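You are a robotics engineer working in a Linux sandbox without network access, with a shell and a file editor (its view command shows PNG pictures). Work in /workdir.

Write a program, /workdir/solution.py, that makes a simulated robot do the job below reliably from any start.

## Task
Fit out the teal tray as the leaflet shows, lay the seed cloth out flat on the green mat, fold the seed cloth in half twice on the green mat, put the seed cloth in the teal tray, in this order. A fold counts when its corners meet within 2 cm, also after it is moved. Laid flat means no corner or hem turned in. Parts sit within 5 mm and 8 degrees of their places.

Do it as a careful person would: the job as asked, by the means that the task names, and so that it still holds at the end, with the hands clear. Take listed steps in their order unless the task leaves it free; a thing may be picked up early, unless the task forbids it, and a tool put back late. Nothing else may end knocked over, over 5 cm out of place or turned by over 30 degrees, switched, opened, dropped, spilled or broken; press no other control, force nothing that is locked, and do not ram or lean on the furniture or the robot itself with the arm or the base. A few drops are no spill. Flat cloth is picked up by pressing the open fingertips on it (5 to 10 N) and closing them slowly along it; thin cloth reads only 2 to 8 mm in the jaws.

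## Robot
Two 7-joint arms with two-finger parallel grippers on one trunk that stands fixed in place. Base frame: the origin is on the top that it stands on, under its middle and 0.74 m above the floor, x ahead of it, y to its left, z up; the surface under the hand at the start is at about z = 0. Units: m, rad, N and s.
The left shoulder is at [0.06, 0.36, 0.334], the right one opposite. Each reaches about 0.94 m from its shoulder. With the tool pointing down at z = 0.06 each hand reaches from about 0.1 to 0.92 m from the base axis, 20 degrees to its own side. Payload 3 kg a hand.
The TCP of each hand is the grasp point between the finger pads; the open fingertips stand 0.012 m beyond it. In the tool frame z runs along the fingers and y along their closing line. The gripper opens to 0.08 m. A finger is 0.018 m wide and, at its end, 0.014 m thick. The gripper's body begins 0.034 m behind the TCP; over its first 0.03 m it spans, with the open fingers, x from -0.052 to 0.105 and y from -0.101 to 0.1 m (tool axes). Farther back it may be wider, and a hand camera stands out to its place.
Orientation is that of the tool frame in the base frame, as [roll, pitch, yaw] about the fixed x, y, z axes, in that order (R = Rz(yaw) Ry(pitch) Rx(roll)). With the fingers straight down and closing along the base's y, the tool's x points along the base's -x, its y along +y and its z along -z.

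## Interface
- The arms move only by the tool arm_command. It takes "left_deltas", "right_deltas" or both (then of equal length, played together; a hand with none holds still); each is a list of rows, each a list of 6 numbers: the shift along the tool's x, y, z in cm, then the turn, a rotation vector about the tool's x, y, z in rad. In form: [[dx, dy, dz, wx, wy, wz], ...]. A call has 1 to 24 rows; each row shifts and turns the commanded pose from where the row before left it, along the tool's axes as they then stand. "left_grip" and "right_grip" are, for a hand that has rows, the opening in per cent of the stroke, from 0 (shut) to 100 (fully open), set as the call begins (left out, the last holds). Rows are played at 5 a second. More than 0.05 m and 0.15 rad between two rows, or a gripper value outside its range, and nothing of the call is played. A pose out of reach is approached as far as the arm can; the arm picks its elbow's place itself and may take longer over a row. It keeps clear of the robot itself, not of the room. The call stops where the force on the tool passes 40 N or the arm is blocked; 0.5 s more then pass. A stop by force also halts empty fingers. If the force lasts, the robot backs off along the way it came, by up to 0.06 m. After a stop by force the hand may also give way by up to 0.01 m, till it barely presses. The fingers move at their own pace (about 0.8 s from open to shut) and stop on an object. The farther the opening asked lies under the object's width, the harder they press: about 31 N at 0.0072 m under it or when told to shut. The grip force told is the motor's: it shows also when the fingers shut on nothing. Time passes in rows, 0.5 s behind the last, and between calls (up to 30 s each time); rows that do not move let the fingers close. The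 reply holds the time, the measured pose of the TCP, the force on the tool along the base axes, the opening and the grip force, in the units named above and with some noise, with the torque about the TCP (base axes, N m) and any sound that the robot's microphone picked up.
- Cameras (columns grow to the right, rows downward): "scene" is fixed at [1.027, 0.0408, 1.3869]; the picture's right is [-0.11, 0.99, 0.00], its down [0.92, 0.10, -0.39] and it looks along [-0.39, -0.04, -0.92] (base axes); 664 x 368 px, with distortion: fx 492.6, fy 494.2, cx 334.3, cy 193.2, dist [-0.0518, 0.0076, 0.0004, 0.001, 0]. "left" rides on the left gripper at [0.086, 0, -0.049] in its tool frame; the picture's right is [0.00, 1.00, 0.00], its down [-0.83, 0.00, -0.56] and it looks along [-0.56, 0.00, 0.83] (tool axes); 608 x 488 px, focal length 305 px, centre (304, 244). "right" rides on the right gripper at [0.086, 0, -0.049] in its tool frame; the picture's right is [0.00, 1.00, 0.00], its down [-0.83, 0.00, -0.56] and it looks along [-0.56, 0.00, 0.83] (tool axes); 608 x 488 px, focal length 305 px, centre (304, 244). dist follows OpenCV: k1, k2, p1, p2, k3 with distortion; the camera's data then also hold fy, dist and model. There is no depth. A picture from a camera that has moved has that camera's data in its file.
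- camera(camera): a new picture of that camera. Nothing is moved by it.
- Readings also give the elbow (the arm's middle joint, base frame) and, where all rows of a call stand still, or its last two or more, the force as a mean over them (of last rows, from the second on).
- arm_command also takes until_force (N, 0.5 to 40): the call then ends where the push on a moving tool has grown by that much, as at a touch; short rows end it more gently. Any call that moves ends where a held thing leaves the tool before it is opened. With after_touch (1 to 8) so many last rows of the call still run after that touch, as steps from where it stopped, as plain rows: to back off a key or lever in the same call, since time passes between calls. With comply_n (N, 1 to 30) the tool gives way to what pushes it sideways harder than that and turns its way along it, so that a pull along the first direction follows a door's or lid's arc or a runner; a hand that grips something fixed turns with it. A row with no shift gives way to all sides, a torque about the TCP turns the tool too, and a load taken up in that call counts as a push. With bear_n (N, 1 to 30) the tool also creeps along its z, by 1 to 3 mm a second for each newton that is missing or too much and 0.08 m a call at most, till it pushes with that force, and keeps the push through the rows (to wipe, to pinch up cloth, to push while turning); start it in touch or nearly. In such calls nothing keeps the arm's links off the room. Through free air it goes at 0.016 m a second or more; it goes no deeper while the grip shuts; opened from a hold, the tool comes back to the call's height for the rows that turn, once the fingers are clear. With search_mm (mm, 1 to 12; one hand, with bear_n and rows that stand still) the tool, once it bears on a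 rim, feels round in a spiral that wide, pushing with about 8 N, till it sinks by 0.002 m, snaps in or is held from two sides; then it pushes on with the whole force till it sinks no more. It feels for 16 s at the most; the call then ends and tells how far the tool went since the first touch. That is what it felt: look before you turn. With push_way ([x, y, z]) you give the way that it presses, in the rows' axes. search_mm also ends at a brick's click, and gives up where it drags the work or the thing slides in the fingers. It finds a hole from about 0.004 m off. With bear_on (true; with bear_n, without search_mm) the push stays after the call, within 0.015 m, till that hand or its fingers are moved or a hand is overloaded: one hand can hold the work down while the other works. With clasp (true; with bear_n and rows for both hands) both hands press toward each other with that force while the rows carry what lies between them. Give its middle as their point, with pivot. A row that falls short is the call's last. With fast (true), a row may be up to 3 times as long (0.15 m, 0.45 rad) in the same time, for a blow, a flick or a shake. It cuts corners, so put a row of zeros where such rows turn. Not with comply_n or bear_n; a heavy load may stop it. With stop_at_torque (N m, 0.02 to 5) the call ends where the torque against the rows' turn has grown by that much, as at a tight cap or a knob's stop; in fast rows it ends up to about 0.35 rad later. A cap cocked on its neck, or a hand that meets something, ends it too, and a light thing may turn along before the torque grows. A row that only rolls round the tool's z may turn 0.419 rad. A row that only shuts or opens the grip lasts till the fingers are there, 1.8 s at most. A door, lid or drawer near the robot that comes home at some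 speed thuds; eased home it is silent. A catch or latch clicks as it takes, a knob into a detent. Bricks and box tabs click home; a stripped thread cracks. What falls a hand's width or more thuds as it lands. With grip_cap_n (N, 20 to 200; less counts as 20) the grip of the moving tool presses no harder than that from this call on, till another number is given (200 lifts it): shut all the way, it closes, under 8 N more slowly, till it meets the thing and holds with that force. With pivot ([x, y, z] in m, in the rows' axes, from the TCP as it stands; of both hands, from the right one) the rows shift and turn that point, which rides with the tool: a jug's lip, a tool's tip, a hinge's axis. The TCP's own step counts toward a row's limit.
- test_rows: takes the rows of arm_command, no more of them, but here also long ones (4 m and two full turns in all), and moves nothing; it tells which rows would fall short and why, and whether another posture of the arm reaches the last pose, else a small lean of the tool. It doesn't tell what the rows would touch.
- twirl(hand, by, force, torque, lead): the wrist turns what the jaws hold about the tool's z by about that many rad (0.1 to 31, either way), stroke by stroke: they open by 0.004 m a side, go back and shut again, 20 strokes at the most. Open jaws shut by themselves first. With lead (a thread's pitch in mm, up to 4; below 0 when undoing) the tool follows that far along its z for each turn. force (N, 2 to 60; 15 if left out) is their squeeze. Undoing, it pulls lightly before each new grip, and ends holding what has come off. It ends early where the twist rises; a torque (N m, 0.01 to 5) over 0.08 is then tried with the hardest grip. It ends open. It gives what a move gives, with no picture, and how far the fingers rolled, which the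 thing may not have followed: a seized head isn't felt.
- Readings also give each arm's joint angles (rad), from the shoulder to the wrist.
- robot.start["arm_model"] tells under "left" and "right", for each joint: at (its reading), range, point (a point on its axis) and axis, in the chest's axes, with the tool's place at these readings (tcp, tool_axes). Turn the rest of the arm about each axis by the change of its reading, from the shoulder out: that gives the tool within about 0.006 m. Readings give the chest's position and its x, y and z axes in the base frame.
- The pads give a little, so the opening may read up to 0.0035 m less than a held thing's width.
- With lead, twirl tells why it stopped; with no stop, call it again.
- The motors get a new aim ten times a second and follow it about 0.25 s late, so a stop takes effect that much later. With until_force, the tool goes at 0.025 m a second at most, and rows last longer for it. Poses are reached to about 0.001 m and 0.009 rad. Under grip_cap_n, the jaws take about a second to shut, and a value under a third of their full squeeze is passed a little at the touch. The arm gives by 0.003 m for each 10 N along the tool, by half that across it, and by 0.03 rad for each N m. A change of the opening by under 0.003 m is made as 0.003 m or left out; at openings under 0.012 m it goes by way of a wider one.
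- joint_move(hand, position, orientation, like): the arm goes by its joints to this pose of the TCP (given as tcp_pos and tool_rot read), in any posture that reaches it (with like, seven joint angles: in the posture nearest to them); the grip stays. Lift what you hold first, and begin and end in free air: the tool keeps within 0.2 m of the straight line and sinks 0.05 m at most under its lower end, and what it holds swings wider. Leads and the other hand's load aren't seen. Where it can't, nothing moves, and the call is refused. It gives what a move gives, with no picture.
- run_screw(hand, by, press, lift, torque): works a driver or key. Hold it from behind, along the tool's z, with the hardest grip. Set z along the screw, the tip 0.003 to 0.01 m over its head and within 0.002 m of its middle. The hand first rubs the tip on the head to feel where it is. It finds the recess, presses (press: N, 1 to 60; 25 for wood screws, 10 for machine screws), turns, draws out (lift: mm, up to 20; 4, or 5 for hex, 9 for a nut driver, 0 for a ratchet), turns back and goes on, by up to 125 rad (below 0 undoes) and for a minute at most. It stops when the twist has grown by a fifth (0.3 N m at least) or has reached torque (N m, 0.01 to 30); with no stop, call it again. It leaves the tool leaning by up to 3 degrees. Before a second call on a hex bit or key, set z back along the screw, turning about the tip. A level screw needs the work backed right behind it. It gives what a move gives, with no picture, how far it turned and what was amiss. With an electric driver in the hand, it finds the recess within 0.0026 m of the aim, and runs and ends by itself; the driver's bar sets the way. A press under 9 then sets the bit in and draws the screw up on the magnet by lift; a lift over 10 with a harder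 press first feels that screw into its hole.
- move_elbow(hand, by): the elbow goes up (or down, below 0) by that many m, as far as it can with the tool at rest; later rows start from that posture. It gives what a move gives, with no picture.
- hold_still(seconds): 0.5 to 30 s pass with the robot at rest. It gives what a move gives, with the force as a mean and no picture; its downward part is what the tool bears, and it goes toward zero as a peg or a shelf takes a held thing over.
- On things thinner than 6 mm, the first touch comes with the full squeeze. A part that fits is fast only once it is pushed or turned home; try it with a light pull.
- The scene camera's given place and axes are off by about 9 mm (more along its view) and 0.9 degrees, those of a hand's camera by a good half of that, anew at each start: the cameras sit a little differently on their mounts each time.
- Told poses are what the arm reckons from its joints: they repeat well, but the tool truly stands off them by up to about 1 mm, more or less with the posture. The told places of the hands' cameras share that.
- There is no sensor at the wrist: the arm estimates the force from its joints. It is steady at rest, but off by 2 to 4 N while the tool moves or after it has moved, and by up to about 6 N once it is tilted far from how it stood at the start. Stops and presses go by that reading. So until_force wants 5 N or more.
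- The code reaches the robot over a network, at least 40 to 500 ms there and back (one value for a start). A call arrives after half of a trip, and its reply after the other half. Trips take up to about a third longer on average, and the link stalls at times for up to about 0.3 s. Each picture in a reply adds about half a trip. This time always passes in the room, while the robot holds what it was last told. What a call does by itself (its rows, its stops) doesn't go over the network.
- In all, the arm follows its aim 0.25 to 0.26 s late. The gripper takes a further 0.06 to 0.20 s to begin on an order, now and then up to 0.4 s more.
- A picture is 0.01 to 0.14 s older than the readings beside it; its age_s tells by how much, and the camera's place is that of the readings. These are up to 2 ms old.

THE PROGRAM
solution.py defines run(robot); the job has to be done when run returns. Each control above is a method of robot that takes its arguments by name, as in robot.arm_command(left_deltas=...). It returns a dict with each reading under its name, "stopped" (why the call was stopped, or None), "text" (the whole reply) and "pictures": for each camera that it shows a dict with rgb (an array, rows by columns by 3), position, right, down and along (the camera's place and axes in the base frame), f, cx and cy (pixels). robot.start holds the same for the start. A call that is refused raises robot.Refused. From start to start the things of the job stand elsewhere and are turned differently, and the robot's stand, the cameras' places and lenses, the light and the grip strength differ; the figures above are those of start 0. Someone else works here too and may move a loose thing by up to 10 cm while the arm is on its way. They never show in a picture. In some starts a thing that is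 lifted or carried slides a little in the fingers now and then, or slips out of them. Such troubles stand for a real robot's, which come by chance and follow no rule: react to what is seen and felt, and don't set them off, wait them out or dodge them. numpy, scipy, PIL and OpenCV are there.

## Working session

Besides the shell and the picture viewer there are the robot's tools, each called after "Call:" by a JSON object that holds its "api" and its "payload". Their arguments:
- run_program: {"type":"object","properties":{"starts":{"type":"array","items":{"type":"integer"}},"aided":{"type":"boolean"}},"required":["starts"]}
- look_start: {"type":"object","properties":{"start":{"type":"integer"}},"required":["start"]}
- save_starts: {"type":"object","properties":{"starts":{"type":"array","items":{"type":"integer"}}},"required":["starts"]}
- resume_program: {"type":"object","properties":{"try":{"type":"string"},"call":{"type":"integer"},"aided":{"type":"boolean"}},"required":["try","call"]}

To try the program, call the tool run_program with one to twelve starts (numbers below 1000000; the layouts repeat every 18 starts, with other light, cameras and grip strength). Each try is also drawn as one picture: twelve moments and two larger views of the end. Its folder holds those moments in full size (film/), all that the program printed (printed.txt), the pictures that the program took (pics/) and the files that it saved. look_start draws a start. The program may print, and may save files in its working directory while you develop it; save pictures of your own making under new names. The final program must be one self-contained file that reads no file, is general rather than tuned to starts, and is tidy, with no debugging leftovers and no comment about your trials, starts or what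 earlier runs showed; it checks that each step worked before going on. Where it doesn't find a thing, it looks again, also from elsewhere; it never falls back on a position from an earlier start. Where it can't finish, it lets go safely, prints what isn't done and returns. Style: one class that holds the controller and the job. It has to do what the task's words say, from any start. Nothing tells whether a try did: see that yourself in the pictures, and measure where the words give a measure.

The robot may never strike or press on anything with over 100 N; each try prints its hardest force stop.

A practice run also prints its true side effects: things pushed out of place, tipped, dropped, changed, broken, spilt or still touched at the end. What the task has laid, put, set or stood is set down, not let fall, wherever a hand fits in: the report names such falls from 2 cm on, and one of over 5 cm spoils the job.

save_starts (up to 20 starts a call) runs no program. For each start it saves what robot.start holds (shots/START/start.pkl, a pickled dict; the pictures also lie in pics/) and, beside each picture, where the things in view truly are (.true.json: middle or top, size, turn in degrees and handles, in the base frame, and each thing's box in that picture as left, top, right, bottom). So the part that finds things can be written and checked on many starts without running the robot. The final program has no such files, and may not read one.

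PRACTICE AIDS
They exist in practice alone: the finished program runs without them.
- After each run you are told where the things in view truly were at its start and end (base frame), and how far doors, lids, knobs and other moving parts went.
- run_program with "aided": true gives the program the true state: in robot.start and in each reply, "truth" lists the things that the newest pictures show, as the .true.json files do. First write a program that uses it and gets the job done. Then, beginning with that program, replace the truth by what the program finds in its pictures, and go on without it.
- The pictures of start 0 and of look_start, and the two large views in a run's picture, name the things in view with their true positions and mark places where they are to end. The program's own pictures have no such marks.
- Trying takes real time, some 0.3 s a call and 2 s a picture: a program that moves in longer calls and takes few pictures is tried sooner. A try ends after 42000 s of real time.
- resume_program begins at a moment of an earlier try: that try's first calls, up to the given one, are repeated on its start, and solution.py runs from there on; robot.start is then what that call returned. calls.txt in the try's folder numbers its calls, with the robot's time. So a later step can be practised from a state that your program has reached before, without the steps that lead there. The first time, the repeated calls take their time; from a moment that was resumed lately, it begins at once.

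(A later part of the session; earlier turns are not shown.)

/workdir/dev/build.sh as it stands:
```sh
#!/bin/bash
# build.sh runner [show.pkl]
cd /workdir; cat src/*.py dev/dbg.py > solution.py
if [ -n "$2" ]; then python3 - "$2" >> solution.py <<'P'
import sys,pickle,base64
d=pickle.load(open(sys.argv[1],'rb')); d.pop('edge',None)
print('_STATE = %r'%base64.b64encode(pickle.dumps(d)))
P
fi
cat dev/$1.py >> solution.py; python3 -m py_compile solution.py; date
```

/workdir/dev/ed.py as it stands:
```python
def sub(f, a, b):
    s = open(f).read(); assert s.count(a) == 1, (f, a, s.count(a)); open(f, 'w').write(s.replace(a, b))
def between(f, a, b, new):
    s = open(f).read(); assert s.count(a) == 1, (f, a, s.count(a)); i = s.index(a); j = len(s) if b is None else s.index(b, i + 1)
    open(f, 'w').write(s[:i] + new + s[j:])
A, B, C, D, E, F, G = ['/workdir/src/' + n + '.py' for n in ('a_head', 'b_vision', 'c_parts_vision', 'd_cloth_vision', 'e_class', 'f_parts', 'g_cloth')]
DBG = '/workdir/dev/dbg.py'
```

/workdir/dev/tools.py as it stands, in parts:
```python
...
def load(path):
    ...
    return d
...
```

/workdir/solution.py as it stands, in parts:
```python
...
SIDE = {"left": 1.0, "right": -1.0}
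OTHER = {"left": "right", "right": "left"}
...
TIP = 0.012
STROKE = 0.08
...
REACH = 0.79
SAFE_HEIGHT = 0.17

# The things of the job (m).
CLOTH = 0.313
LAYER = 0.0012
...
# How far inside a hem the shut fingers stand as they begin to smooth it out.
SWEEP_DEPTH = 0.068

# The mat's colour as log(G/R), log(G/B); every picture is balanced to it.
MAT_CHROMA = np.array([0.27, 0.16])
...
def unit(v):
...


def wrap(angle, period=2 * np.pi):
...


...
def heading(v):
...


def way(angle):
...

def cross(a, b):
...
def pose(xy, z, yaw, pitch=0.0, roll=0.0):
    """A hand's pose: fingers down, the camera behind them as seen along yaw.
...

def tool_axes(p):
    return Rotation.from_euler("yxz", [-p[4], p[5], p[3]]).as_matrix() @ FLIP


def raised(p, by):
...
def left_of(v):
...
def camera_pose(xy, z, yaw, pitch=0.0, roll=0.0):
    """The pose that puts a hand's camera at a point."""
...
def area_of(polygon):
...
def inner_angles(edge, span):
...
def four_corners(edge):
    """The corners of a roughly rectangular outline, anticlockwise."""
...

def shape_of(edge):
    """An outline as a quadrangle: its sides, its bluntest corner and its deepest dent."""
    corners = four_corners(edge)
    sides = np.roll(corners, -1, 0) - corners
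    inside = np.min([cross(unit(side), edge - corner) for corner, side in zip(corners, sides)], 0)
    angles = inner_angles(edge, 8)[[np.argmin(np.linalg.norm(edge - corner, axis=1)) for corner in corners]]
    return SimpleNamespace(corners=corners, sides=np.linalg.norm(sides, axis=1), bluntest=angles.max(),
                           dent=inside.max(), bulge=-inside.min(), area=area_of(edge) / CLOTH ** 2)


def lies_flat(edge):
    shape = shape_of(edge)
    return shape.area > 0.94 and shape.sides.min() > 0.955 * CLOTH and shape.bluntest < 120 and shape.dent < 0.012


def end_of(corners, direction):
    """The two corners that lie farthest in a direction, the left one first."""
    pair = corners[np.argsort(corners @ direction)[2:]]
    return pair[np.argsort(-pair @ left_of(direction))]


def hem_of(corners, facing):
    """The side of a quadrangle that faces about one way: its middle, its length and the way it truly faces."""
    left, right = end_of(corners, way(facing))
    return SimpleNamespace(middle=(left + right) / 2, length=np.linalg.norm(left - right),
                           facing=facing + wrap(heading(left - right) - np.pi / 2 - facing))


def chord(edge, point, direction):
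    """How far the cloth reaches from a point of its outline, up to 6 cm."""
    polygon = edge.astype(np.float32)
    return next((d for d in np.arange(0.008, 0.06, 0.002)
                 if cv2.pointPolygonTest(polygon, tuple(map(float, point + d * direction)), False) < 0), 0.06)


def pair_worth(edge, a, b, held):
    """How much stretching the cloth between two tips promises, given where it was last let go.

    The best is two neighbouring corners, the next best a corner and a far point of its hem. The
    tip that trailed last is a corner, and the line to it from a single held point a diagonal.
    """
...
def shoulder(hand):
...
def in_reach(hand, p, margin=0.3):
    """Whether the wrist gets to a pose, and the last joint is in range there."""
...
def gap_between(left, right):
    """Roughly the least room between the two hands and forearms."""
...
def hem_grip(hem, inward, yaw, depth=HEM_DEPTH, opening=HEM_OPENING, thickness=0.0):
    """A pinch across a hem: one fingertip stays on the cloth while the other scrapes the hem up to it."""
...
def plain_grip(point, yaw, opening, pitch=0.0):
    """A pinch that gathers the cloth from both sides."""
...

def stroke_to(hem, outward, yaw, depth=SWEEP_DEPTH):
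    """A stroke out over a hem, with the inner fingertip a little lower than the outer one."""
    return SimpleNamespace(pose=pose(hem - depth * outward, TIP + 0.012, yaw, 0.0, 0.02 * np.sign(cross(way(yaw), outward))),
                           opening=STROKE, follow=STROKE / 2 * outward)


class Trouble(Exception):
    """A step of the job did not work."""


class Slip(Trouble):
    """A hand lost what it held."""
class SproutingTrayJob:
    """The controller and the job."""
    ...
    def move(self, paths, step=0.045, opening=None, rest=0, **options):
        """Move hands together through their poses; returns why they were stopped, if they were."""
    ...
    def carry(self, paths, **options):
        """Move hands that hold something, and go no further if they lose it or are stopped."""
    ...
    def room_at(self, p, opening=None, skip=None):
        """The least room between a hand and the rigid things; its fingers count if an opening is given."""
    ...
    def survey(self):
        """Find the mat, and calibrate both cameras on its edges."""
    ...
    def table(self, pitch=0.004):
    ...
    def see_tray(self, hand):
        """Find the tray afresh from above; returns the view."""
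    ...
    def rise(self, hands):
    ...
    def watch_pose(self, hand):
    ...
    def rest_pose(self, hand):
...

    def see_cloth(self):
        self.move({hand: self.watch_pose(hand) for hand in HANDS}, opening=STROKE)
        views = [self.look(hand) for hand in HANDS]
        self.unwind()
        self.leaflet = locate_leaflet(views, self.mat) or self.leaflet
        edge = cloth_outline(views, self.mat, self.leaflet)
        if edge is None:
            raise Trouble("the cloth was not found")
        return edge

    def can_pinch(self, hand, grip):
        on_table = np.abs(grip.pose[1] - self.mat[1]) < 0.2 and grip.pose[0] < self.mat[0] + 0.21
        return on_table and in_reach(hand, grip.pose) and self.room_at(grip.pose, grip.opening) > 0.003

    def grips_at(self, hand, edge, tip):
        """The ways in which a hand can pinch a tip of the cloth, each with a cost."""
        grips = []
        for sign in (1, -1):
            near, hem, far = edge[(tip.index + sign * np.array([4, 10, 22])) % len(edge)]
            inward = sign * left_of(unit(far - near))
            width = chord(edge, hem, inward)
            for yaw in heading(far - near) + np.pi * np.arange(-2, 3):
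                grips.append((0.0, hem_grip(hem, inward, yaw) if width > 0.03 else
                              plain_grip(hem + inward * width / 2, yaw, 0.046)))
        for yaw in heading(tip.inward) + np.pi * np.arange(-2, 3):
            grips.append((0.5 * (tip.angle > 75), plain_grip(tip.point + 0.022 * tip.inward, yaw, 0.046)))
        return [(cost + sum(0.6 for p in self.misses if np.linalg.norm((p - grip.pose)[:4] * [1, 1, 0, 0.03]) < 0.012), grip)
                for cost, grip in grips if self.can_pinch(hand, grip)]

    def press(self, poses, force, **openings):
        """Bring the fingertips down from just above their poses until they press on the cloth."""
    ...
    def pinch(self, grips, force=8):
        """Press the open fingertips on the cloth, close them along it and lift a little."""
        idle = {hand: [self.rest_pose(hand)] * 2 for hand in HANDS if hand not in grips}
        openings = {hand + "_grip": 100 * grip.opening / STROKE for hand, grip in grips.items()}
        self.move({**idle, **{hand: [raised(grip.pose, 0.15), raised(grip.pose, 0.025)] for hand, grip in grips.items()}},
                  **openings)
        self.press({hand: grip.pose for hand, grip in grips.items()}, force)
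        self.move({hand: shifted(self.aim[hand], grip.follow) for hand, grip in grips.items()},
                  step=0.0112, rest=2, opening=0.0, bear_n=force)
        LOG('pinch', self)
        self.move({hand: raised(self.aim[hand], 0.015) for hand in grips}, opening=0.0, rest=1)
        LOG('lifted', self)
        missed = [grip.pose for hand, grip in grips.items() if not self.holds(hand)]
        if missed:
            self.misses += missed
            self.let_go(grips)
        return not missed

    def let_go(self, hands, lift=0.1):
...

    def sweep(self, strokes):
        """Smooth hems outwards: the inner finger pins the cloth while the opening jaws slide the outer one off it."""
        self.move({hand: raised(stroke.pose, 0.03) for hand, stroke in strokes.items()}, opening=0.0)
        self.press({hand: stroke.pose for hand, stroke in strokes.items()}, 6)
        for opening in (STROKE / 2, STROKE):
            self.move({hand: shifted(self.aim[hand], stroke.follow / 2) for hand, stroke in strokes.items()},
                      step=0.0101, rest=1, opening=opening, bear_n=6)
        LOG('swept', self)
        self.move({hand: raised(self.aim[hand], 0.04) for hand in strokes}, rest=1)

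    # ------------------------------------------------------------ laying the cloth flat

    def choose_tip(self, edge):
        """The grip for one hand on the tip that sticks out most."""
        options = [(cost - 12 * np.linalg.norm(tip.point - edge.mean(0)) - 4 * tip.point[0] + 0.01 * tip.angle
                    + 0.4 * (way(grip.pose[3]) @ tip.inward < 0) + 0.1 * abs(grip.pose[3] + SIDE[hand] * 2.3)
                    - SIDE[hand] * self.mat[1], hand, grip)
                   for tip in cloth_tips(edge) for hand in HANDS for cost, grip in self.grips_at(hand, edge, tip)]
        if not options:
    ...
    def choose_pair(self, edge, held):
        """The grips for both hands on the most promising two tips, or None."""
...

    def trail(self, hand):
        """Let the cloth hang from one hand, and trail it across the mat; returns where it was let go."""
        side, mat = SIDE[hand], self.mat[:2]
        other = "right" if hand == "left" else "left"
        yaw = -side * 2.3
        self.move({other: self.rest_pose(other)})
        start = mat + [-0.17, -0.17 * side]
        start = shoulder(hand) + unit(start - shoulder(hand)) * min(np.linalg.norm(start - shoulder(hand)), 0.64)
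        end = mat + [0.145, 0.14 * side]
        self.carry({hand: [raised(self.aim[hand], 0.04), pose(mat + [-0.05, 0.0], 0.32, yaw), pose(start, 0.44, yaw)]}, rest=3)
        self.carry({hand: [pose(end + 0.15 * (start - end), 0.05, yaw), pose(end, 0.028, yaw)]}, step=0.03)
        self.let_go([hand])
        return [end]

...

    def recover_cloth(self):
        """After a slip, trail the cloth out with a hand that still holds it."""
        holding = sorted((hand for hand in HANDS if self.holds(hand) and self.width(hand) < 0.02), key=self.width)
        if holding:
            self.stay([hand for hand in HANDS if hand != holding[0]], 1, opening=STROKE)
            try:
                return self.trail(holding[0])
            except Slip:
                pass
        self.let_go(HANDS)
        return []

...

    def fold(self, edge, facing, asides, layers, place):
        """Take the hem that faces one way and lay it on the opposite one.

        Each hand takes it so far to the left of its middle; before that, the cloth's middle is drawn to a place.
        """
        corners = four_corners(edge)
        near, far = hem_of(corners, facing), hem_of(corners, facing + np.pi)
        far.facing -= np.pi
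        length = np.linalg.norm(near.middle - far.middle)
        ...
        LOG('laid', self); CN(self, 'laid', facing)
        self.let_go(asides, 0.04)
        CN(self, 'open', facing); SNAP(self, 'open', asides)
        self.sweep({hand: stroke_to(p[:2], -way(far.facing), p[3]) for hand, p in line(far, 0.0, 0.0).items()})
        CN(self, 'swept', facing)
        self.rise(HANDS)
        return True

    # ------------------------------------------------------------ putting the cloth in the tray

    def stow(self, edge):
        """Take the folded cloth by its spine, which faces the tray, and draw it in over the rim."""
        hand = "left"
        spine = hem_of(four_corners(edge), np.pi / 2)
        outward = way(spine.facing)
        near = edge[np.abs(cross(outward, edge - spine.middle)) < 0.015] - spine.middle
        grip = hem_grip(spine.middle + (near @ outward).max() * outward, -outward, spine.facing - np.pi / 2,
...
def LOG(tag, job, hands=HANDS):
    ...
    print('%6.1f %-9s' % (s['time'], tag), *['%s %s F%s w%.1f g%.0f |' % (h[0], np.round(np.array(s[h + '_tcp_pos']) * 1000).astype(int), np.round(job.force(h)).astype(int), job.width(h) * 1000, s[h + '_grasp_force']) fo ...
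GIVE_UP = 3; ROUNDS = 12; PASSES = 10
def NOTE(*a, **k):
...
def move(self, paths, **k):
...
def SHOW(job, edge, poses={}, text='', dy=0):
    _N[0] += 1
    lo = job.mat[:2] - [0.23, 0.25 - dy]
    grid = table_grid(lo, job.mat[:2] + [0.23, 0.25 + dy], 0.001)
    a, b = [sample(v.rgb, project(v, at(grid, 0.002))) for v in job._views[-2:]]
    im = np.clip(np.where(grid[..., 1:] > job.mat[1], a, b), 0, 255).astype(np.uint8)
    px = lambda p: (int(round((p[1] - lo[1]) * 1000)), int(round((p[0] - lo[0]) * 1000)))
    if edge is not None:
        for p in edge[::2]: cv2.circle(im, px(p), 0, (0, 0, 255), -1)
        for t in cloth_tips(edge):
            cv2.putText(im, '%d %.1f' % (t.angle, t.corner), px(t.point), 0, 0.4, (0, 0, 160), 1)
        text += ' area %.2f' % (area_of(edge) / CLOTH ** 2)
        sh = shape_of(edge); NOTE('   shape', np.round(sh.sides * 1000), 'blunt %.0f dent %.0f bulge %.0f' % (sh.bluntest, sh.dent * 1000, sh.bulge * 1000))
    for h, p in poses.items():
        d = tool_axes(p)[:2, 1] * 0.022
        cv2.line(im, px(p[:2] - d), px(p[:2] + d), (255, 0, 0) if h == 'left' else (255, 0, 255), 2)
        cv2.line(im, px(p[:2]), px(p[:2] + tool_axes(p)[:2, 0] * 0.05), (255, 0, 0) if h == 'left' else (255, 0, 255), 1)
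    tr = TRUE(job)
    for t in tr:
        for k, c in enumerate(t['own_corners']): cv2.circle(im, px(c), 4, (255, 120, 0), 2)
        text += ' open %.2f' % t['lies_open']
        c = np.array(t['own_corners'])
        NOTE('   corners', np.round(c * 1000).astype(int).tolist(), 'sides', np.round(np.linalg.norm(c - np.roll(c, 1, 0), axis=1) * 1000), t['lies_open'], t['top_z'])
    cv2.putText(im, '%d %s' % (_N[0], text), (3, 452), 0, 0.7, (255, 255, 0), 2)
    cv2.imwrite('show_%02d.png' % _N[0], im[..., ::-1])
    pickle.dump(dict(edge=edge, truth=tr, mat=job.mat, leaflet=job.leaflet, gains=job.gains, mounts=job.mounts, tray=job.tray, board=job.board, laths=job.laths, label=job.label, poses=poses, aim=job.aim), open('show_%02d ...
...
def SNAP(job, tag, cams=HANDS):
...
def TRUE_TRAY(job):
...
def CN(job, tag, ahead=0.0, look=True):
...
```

View /workdir/v/a.png

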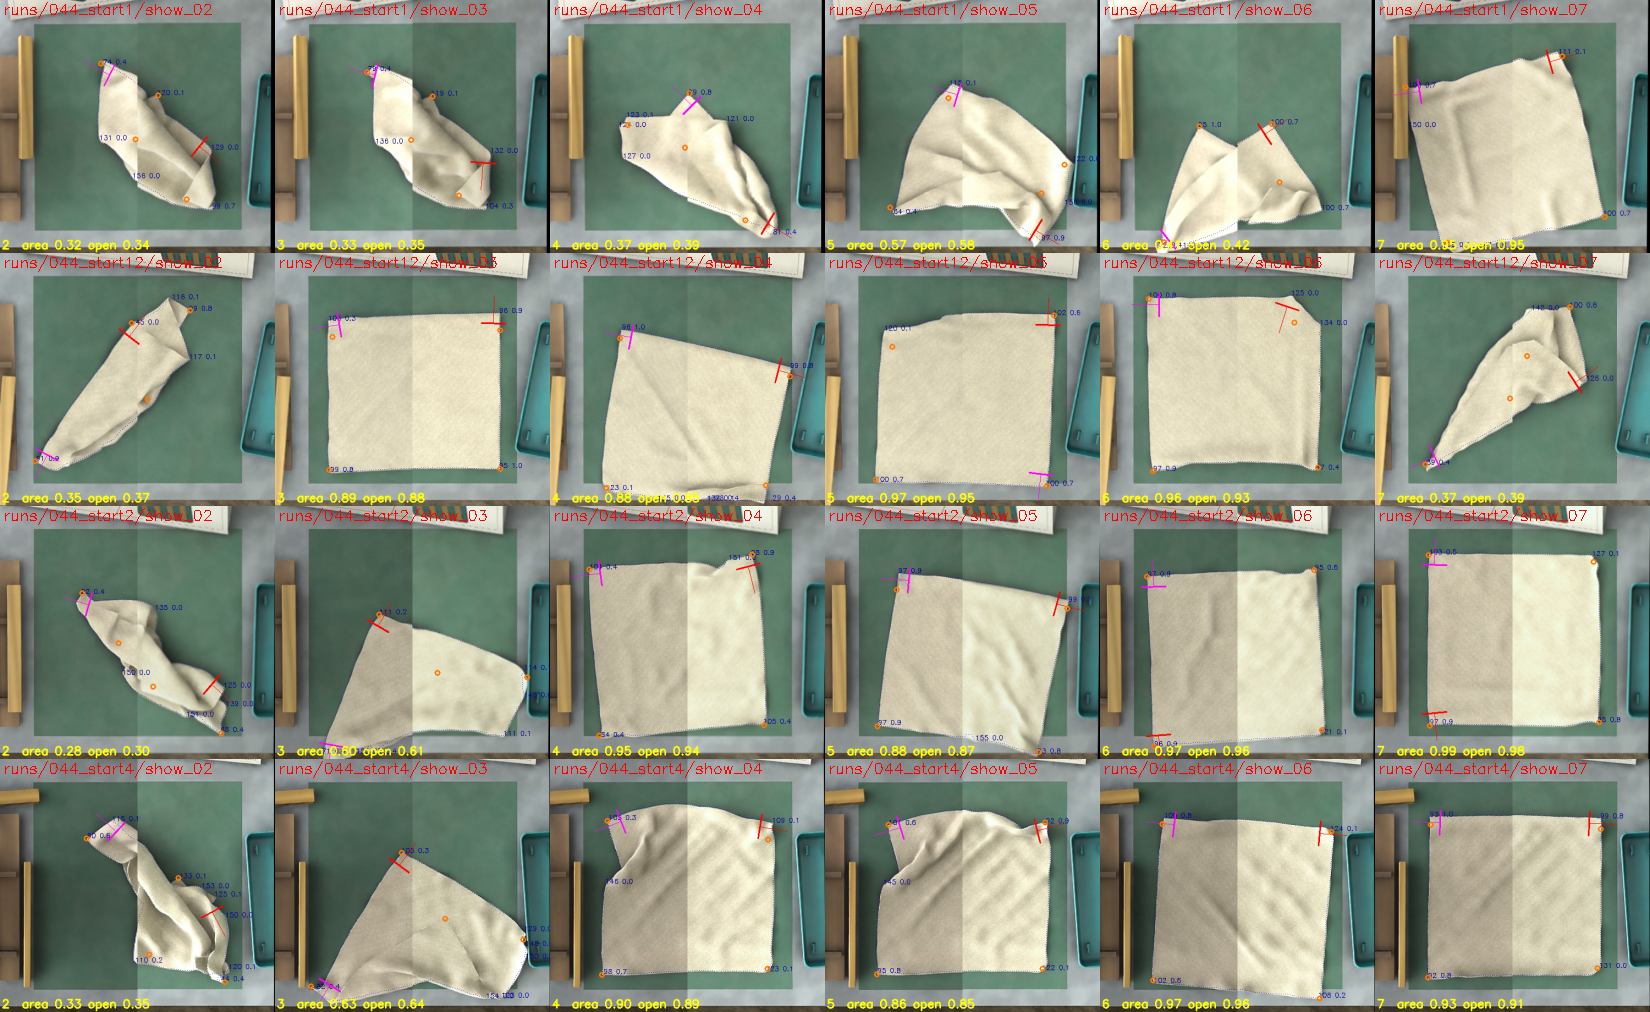

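```bash
cd /workdir && cp -r src dev/old/src_050 && python3 - <<'E'
import sys; sys.path.insert(0,'/workdir/dev')
from ed import *
sub(A,"SAFE_HEIGHT = 0.17\n","SAFE_HEIGHT = 0.17\n# Nearer to its shoulder than this, an arm is too stiff to press gently on the table.\nSTIFF_RANGE = 0.425\n")
sub(A,"SWEEP_DEPTH = 0.068","SWEEP_DEPTH = 0.085")
sub(A,"def tool_axes(p):",'''def leaning(xy, z, yaw, lean):
    """A pose whose fingertips are swung away from the robot, whatever its yaw."""
    return pose(xy, z, yaw, lean * np.cos(yaw), -lean * np.sin(yaw))


def tool_axes(p):''')
between(E,"def stroke_to(","class Trouble",'''def stroke_to(hem, outward, yaw):
    """The poses of a stroke out over a hem, each with its opening.

    The inner fingertip stays where it is, and the outer one glides a layer higher.
    """
    return [(pose(hem + (opening / 2 - SWEEP_DEPTH) * outward, TIP + 0.003, yaw, 0.0,
                  np.sign(cross(way(yaw), outward)) * 0.0026 / (max(opening, 0.016) + 0.014)), opening)
            for opening in np.linspace(0.0, STROKE, 4)]


''')
between(D,"def shape_of(edge):","def end_of(",'''def shape_of(edge):
    """An outline as a quadrangle: its corners, their angles, its sides and the deepest dent in each."""
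    corners = four_corners(edge)
    places = [np.argmin(np.linalg.norm(edge - corner, axis=1)) for corner in corners]
    sides = np.roll(corners, -1, 0) - corners
    dents = []
    for place, following, side in zip(places, np.roll(places, -1), sides):
        part = np.roll(edge, -place, 0)[:(following - place) % len(edge) + 1]
        depths = cross(unit(side), part - part[0])
        dents.append((depths.max(), part[depths.argmax()]))
    return SimpleNamespace(corners=corners, angles=inner_angles(edge, 8)[places], sides=sides,
                           lengths=np.linalg.norm(sides, axis=1), dents=dents, area=area_of(edge) / CLOTH ** 2)


def is_open(shape):
    return shape.area > 0.82 and shape.lengths.min() > CLOTH - 0.075 and max(depth for depth, _ in shape.dents) < 0.04


def lies_flat(shape):
    return (shape.area > 0.95 and shape.lengths.min() > CLOTH - 0.014 and shape.angles.max() < 120
            and max(depth for depth, _ in shape.dents) < 0.011)


def flaws_of(shape):
    """Where an open cloth falls short of its square: the points that its hems should reach, each with the way out."""
    flaws = []
    for k, (corner, side, length, (depth, dent)) in enumerate(zip(shape.corners, shape.sides, shape.lengths, shape.dents)):
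        along, lack = unit(side), min(CLOTH - length, 0.02)
        inward = left_of(along)
        if shape.angles[k] > 114:
            outward = unit(unit(shape.sides[k - 1]) - along)
            flaws.append((0, corner + 0.012 * outward, outward))
        if lack > 0.01:
            flaws += [(1, corner + 0.018 * inward - lack * along, -along), (1, corner + side + 0.018 * inward + lack * along, along)]
        if depth > 0.007:
            flaws.append((2, dent - depth * inward, -inward))
    return [flaw[1:] for flaw in sorted(flaws, key=lambda flaw: (flaw[0], flaw[2][0]))]


''')
sub(DBG,"NOTE('   shape', np.round(sh.sides * 1000), 'blunt %.0f dent %.0f bulge %.0f' % (sh.bluntest, sh.dent * 1000, sh.bulge * 1000))","NOTE('   shape', np.round(sh.lengths * 1000), np.round(sh.angles), np.round([1000 * d for d, _ in sh.dents]))")
between(G,"    def can_pinch(","    def grips_at(",'''    def can_press(self, hand, p, opening):
        on_table = np.abs(p[1] - self.mat[1]) < 0.2 and p[0] < self.mat[0] + 0.2
        return (on_table and in_reach(hand, p) and np.linalg.norm(p[:2] - shoulder(hand)) > STIFF_RANGE
                and self.room_at(p, opening) > 0.003)

''')
sub(G,"if self.can_pinch(hand, grip)]","if self.can_press(hand, grip.pose, grip.opening)]")
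between(G,"    def sweep(","    # ------------------------------------------------------------ laying",'''    def sweep(self, hem, outward):
        """Smooth a hem out to a point: one finger pins the cloth while the opening jaws slide the other over it."""
        options = [(abs(yaw - self.aim[hand][3]) + 8 * np.linalg.norm(hem - self.aim[hand][:2]), hand, stroke_to(hem, outward, yaw))
                   for hand in HANDS for yaw in heading(outward) + np.pi * np.arange(-2.5, 3)]
        options = [(cost, hand, stroke) for cost, hand, stroke in options if all(self.can_press(hand, *stage) for stage in stroke)]
        if not options:
            NOTE('   no sweep', hem, outward)
            return
        _, hand, stroke = min(options, key=lambda option: option[0])
        start = stroke[0][0]
        self.rise([OTHER[hand]])
        self.move({OTHER[hand]: self.rest_pose(OTHER[hand])})
        self.move({hand: [pose(self.aim[hand], max(self.aim[hand][2], 0.12), *self.aim[hand][3:]), raised(start, 0.1), raised(start, 0.035)]}, opening=0.0)
        self.press({hand: raised(start, 0.009)}, 6)
        for p, opening in stroke[1:]:
            self.move({hand: pose(p, self.aim[hand][2], *p[3:])}, step=0.0135, rest=1, opening=opening, bear_n=6)
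        LOG('swept', self, [hand])
        self.move({hand: raised(self.aim[hand], 0.04)}, rest=1)

''')
between(G,"    def trail(","    def recover_cloth(",'''    def front_hem(self, shape):
        """The grips for both hands on the ends of the hem that lies farthest from the robot, or None."""
        hem = hem_of(shape.corners, 0.0)
        grips = {hand: hem_grip(hem.middle + SIDE[hand] * (hem.length / 2 - 0.02) * left_of(way(hem.facing)), -way(hem.facing),
                                hem.facing - SIDE[hand] * np.pi / 2) for hand in HANDS}
        usable = all(self.can_press(hand, grip.pose, grip.opening) for hand, grip in grips.items())
        return grips if usable and not self.misses else None

    def trail(self, hand):
        """Let the cloth hang from one hand, and trail it across the mat; returns where it was let go."""
        side, mat = SIDE[hand], self.mat[:2]
        yaw = -side * 2.6
        self.move({OTHER[hand]: self.rest_pose(OTHER[hand])})
        start, end = mat + [0.15, 0.16 * side], mat + [-0.11, -0.15 * side]
        self.carry({hand: [raised(self.aim[hand], 0.04), pose(mat, 0.3, yaw), leaning(start, 0.43, yaw, 0.25)]}, rest=3)
        self.carry({hand: [pose(end + 0.15 * (start - end), 0.05, yaw), pose(end, 0.028, -side * np.pi)]}, step=0.03)
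        self.let_go([hand])
        return [end]

    def spread(self):
        """Let the cloth hang taut between both hands, and draw it on to the mat; returns where it was let go.

        It is drawn in over the table's edge, which keeps the trailing hem from tucking under.
        """
        left, right = self.aim["left"], self.aim["right"]
        middle, span = (left[:2] + right[:2]) / 2, np.linalg.norm(left[:2] - right[:2])
        start = heading(left - right)
        swing = wrap(np.pi / 2 - start)
        askew = {hand: np.clip(self.aim[hand][3] + swing + SIDE[hand] * np.pi / 2, -1.5, 1.5) for hand in HANDS}

        def line(ahead, z, width, share, lean=0.0):
            return {hand: leaning(self.mat[:2] + [ahead, SIDE[hand] * width / 2], z,
                                  share * askew[hand] - SIDE[hand] * np.pi / 2, lean) for hand in HANDS}

        share = next((k for k in (1.0, 0.7, 0.4) if gap_between(*line(0.0, 0.4, span, k).values()) > 0.03), 0.0)
        top = line(0.03, 0.38, span, share)
        self.carry({hand: [pose(middle + k * (self.mat[:2] + [0.03, 0.0] - middle) + SIDE[hand] * span / 2 * way(start + k * swing),
                                0.03 + 0.35 * k ** 0.7, self.aim[hand][3] + k * (top[hand][3] - self.aim[hand][3]))
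                           for k in (0.03, 0.25, 0.5, 0.75, 1.0)] for hand in HANDS})
        LOG('up', self)
        self.carry(line(0.03, 0.38, CLOTH + 0.02, share), step=0.01, until_force=5)
        LOG('stretched', self)
        span = self.aim["left"][1] - self.aim["right"][1] - 0.006
        if span > CLOTH + 0.008:
            raise Slip("the hands hold opposite corners")
        end = next((ahead for ahead in np.arange(-0.1, -0.04, 0.005)
                    if min(map(self.room_at, line(ahead, 0.018, span, share).values())) > 0.008), -0.04)
        self.carry(line(0.25, 0.34, span, share, 0.35), step=0.025, rest=2)
        self.carry({hand: [line(ahead, z, span, share, lean)[hand]
                           for ahead, z, lean in ((0.25, 0.24, 0.35), (0.2, 0.17, 0.35), (end + 0.06, 0.045, 0.0))]
                    for hand in HANDS}, step=0.025)
        self.carry(line(end, 0.018, span, share), step=0.015)
        LOG('laid', self)
        held = [self.aim[hand][:2] for hand in HANDS]
        self.let_go(HANDS, 0.13)
        return held

    def smooth(self, edge):
        """Sweep out the rolled hems and corners of an open cloth; returns its outline after that."""
        tried = []
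        for _ in range(SWEEPS):
            shape = shape_of(edge)
            flaws = [(hem, outward) for hem, outward in flaws_of(shape)
                     if not any(np.linalg.norm(hem - old) < 0.06 and outward @ old_way > 0.9 for old, old_way in tried)]
            if not flaws or not is_open(shape):
                break
            SHOW(self, edge, {'left': stroke_to(*flaws[0], heading(flaws[0][1]) + np.pi / 2)[-1][0]}, 'sweep')
            tried.append(flaws[0])
            self.sweep(*flaws[0])
            edge = self.see_cloth()
        return edge

    def lay_flat(self):
        """Open the cloth out pass by pass; returns its outline once it lies flat."""
        held, areas = [], []
        for _ in range(PASSES):
            edge = self.smooth(self.see_cloth())
            shape = shape_of(edge)
            if lies_flat(shape):
                SHOW(self, edge, {}, 'FLAT')
                return edge
            areas.append(shape.area)
            stuck = len(areas) > 2 and max(areas[-3:]) < min(0.65, areas[-3] + 0.05)
            grips = self.front_hem(shape) if is_open(shape) else None
            grips = grips or (self.choose_pair(edge, held) if shape.area > 0.19 and not stuck else None)
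            grips = grips or self.choose_tip(edge)
            SHOW(self, edge, {h: g.pose for h, g in grips.items()})
            if not self.pinch(grips):
                continue
            self.misses = []
            try:
                held = self.spread() if len(grips) == 2 else self.trail(*grips)
            except Slip:
                LOG('slip', self)
                held = self.recover_cloth()
            if len(held) < 2:
                areas = []
        raise Trouble("the cloth would not lie flat")

''')
between(G,"    def fold(","    # ------------------------------------------------------------ putting",'''    def fold(self, edge, plan):
        """Pinch both ends of the cloth's middle line, lift it till the halves hang together, and trail it on to the mat."""
        corners = four_corners(edge)
        ends = hem_of(corners, plan.line).middle, hem_of(corners, plan.line + np.pi).middle
        middle, line = np.mean(ends, 0) + plan.shift * way(plan.lay), heading(ends[0] - ends[1])
        reach = (edge[np.abs(cross(way(line), edge - middle)) < 0.015] - middle) @ way(line)
        middle, span = middle + (reach.max() + reach.min()) / 2 * way(line), np.ptp(reach) - 2 * plan.inset

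        def across(point, angle):
            return {hand: plain_grip(point + SIDE[hand] * span / 2 * way(angle), angle - np.pi * (hand == "left"), plan.opening, plan.lean)
                    for hand in HANDS}

        def through(*stops):
            return {hand: [raised(across(self.mat[:2] + plan.place + ahead * way(plan.lay), plan.line)[hand].pose, z - TIP - 0.01)
                           for ahead, z in stops] for hand in HANDS}

        grips = across(middle, line)
        SHOW(self, edge, {h: g.pose for h, g in grips.items()}, 'fold')
        if not self.pinch(grips):
            return False
        CN(self, 'pinched')
        self.carry({hand: raised(self.aim[hand], 0.06) for hand in HANDS}, step=0.015)
        self.carry(through((-0.11, 0.175)), step=0.02, rest=2)
        CN(self, 'up'); SNAP(self, 'up')
        self.carry(through((-0.07, 0.145), (-0.02, 0.11), (0.055, 0.04), (0.085, 0.022)), step=0.015)
        CN(self, 'laid')
        self.let_go(HANDS)
        return True

''')
sub(G,"""        self.move({hand: self.watch_pose(hand) for hand in HANDS}, opening=STROKE)
        views""","""        self.move({hand: [self.apart(hand), self.watch_pose(hand)] for hand in HANDS}, opening=STROKE)
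        views""")
sub(G,"    def see_cloth(",'''    def apart(self, hand, p=None):
        """A pose above a low one, and to the hand's own side of it: the way on which two hands pass each other."""
        p = self.aim[hand] if p is None else p
        return pose(p[:2] + [0.0, 0.1 * SIDE[hand]], 0.22, *p[3:]) if p[2] < 0.2 else p

    def see_cloth(''')
sub(G,"""        idle = {hand: [self.rest_pose(hand)] * 2 for""","""        idle = {hand: [self.rest_pose(hand)] * 3 for""")
sub(G,"""        self.move({**idle, **{hand: [raised(grip.pose, 0.15), raised(grip.pose, 0.025)] for hand, grip in grips.items()}},
                  **openings)""","""        self.move({**idle, **{hand: [self.apart(hand, grip.pose), raised(grip.pose, 0.12), raised(grip.pose, 0.025)]
                              for hand, grip in grips.items()}}, **openings)""")
sub(A,"# The mat's colour as",'''# The two folds: the way from the right hand to the left one, the way in which the spine is laid,
# and where the folded cloth's middle comes to lie, from the mat's middle.
FOLDS = (SimpleNamespace(line=np.pi / 2, lay=0.0, place=(0.025, 0.0), inset=0.02, opening=0.044, lean=0.0, shift=0.0),
         SimpleNamespace(line=0.0, lay=np.pi / 2, place=(0.025, 0.0), inset=0.018, opening=0.07, lean=0.3, shift=-0.002))

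# The mat's colour as''')
sub(DBG,"PASSES = 10","PASSES = 9; SWEEPS = 6")
E
cat > dev/r_cloth.py <<'E'

def run(robot):
    job = SproutingTrayJob(robot)
    job.survey(); TRUE_TRAY(job)
    for t in robot.start['truth']:
        if t['name'] == 'white seed label': job.label = pose(t['centre'], 0.074, np.radians(t['yaw'] - 90))
    try:
        edge = job.lay_flat()
        for plan in FOLDS:
            for _ in range(2):
                ok = job.fold(edge, plan)
                edge = job.see_cloth(); CN(job, 'FOLDED', 0, False)
                if ok: break
        SHOW(job, edge, {}, 'stack')
        job.see_tray('left')
        job.stow(edge)
        job.move({'left': camera_pose(job.tray[:2] + [0, 0.12], 0.3, -np.pi / 2)}, opening=STROKE)
        CN(job, 'END', np.pi / 2); job._views = job._views[-1:] * 2; SHOW(job, None, {}, 'end', 0.25)
    except Trouble as e:
        print(e); NOTE('TROUBLE', e)
E
python3 - <<'E'
import json
t=json.load(open('/workdir/shots/3/pics/000_scene.true.json'))['things']
print([x for x in t if 'label' in x['name']])
E
dev/build.sh r_cloth; cat > dev/t_off.py <<'E'
import sys; sys.path.insert(0,'/workdir/dev')
from tools import *
g={}; exec(open('/workdir/solution.py').read(),g); globals().update({k:v for k,v in g.items() if not k.startswith('__')})
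for f in sorted(glob.glob('/workdir/runs/044_start[124]/show_0[3-7].pkl')):
    d=pickle.load(open(f,'rb')); s=shape_of(d['edge'])
    print(f[-24:],round(s.area,2),is_open(s),lies_flat(s),np.round(s.lengths*1000),np.round(s.angles),[(np.round(h,2).tolist(),int(np.degrees(heading(o)))) for h,o in flaws_of(s)][:4] if is_open(s) else '')
E
python3 dev/t_off.py
```

```text
[{'name': 'white seed label', 'centre': [0.393, -0.252, 0.049], 'size': [0.056, 0.002, 0.082], 'yaw': 79.0, 'tilt': 2, 'foot_top_z': [0.008, 0.09], 'box': [183, 135, 210, 151]}]
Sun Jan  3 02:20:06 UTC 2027
s/044_start1/show_03.pkl 0.33 False False [270.  15. 326.  96.] [149. 116.  95. 111.] 
s/044_start1/show_04.pkl 0.37 False False [279. 162. 311.  30.] [162. 104. 139.  89.] 
s/044_start1/show_05.pkl 0.57 False False [262. 254. 273. 154.] [122. 114.  65. 100.] 
s/044_start1/show_06.pkl 0.41 False False [179. 135. 228. 303.] [106. 106. 104.  67.] 
s/044_start1/show_07.pkl 0.95 True False [303. 281. 297. 297.] [103. 115. 102. 110.] [([0.37, 0.1], 148), ([0.42, -0.17], -167), ([0.39, 0.11], 102), ([0.65, 0.18], 101)]
s/044_start2/show_03.pkl 0.6 False False [283. 273. 331. 124.] [112. 116.  68. 114.] 
s/044_start2/show_04.pkl 0.95 True False [307. 297. 305. 297.] [109. 100. 106.  83.] [([0.39, 0.19], 94), ([0.66, 0.21], 94), ([0.68, -0.12], -85), ([0.41, -0.14], -85)]
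s/044_start2/show_05.pkl 0.88 True False [313. 278. 295. 282.] [101. 100.  99.  98.] [([0.38, -0.04], 172), ([0.43, 0.23], 168), ([0.66, -0.11], -100), ([0.71, 0.21], 79)]
s/044_start2/show_06.pkl 0.97 True False [299. 304. 309. 301.] [130. 103.  98. 100.] [([0.7, 0.21], 48), ([0.38, 0.18], -178), ([0.68, 0.21], 94), ([0.7, -0.11], -85)]
s/044_start2/show_07.pkl 0.99 True False [297. 310. 305. 300.] [140. 107.  99.  94.] [([0.36, 0.21], 135), ([0.36, 0.18], -178), ([0.38, -0.11], -90), ([0.39, 0.22], 89)]
s/044_start4/show_03.pkl 0.63 False False [264. 291. 335. 130.] [121. 107.  76. 122.] 
s/044_start4/show_04.pkl 0.9 True False [296. 280. 296. 270.] [109. 109.  98. 133.] [([0.67, 0.21], 44), ([0.37, -0.07], 177), ([0.37, 0.19], 177), ([0.41, -0.11], -91)]
s/044_start4/show_05.pkl 0.86 True False [287. 271. 301. 265.] [ 98. 106.  95. 134.] [([0.67, 0.21], 44), ([0.38, 0.19], 178), ([0.38, -0.06], 175), ([0.64, 0.21], 91)]
s/044_start4/show_06.pkl 0.97 True False [305. 300. 302. 302.] [137. 103. 106. 114.] [([0.4, 0.23], 130), ([0.72, 0.21], 40), ([0.37, -0.06], 176), ([0.4, 0.21], 175)]
s/044_start4/show_07.pkl 0.93 True False [278. 310. 294. 306.] [148. 103.  94.  97.] [([0.67, 0.22], 45), ([0.36, -0.08], 179), ([0.37, 0.2], 178), ([0.68, 0.19], -1)]
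```

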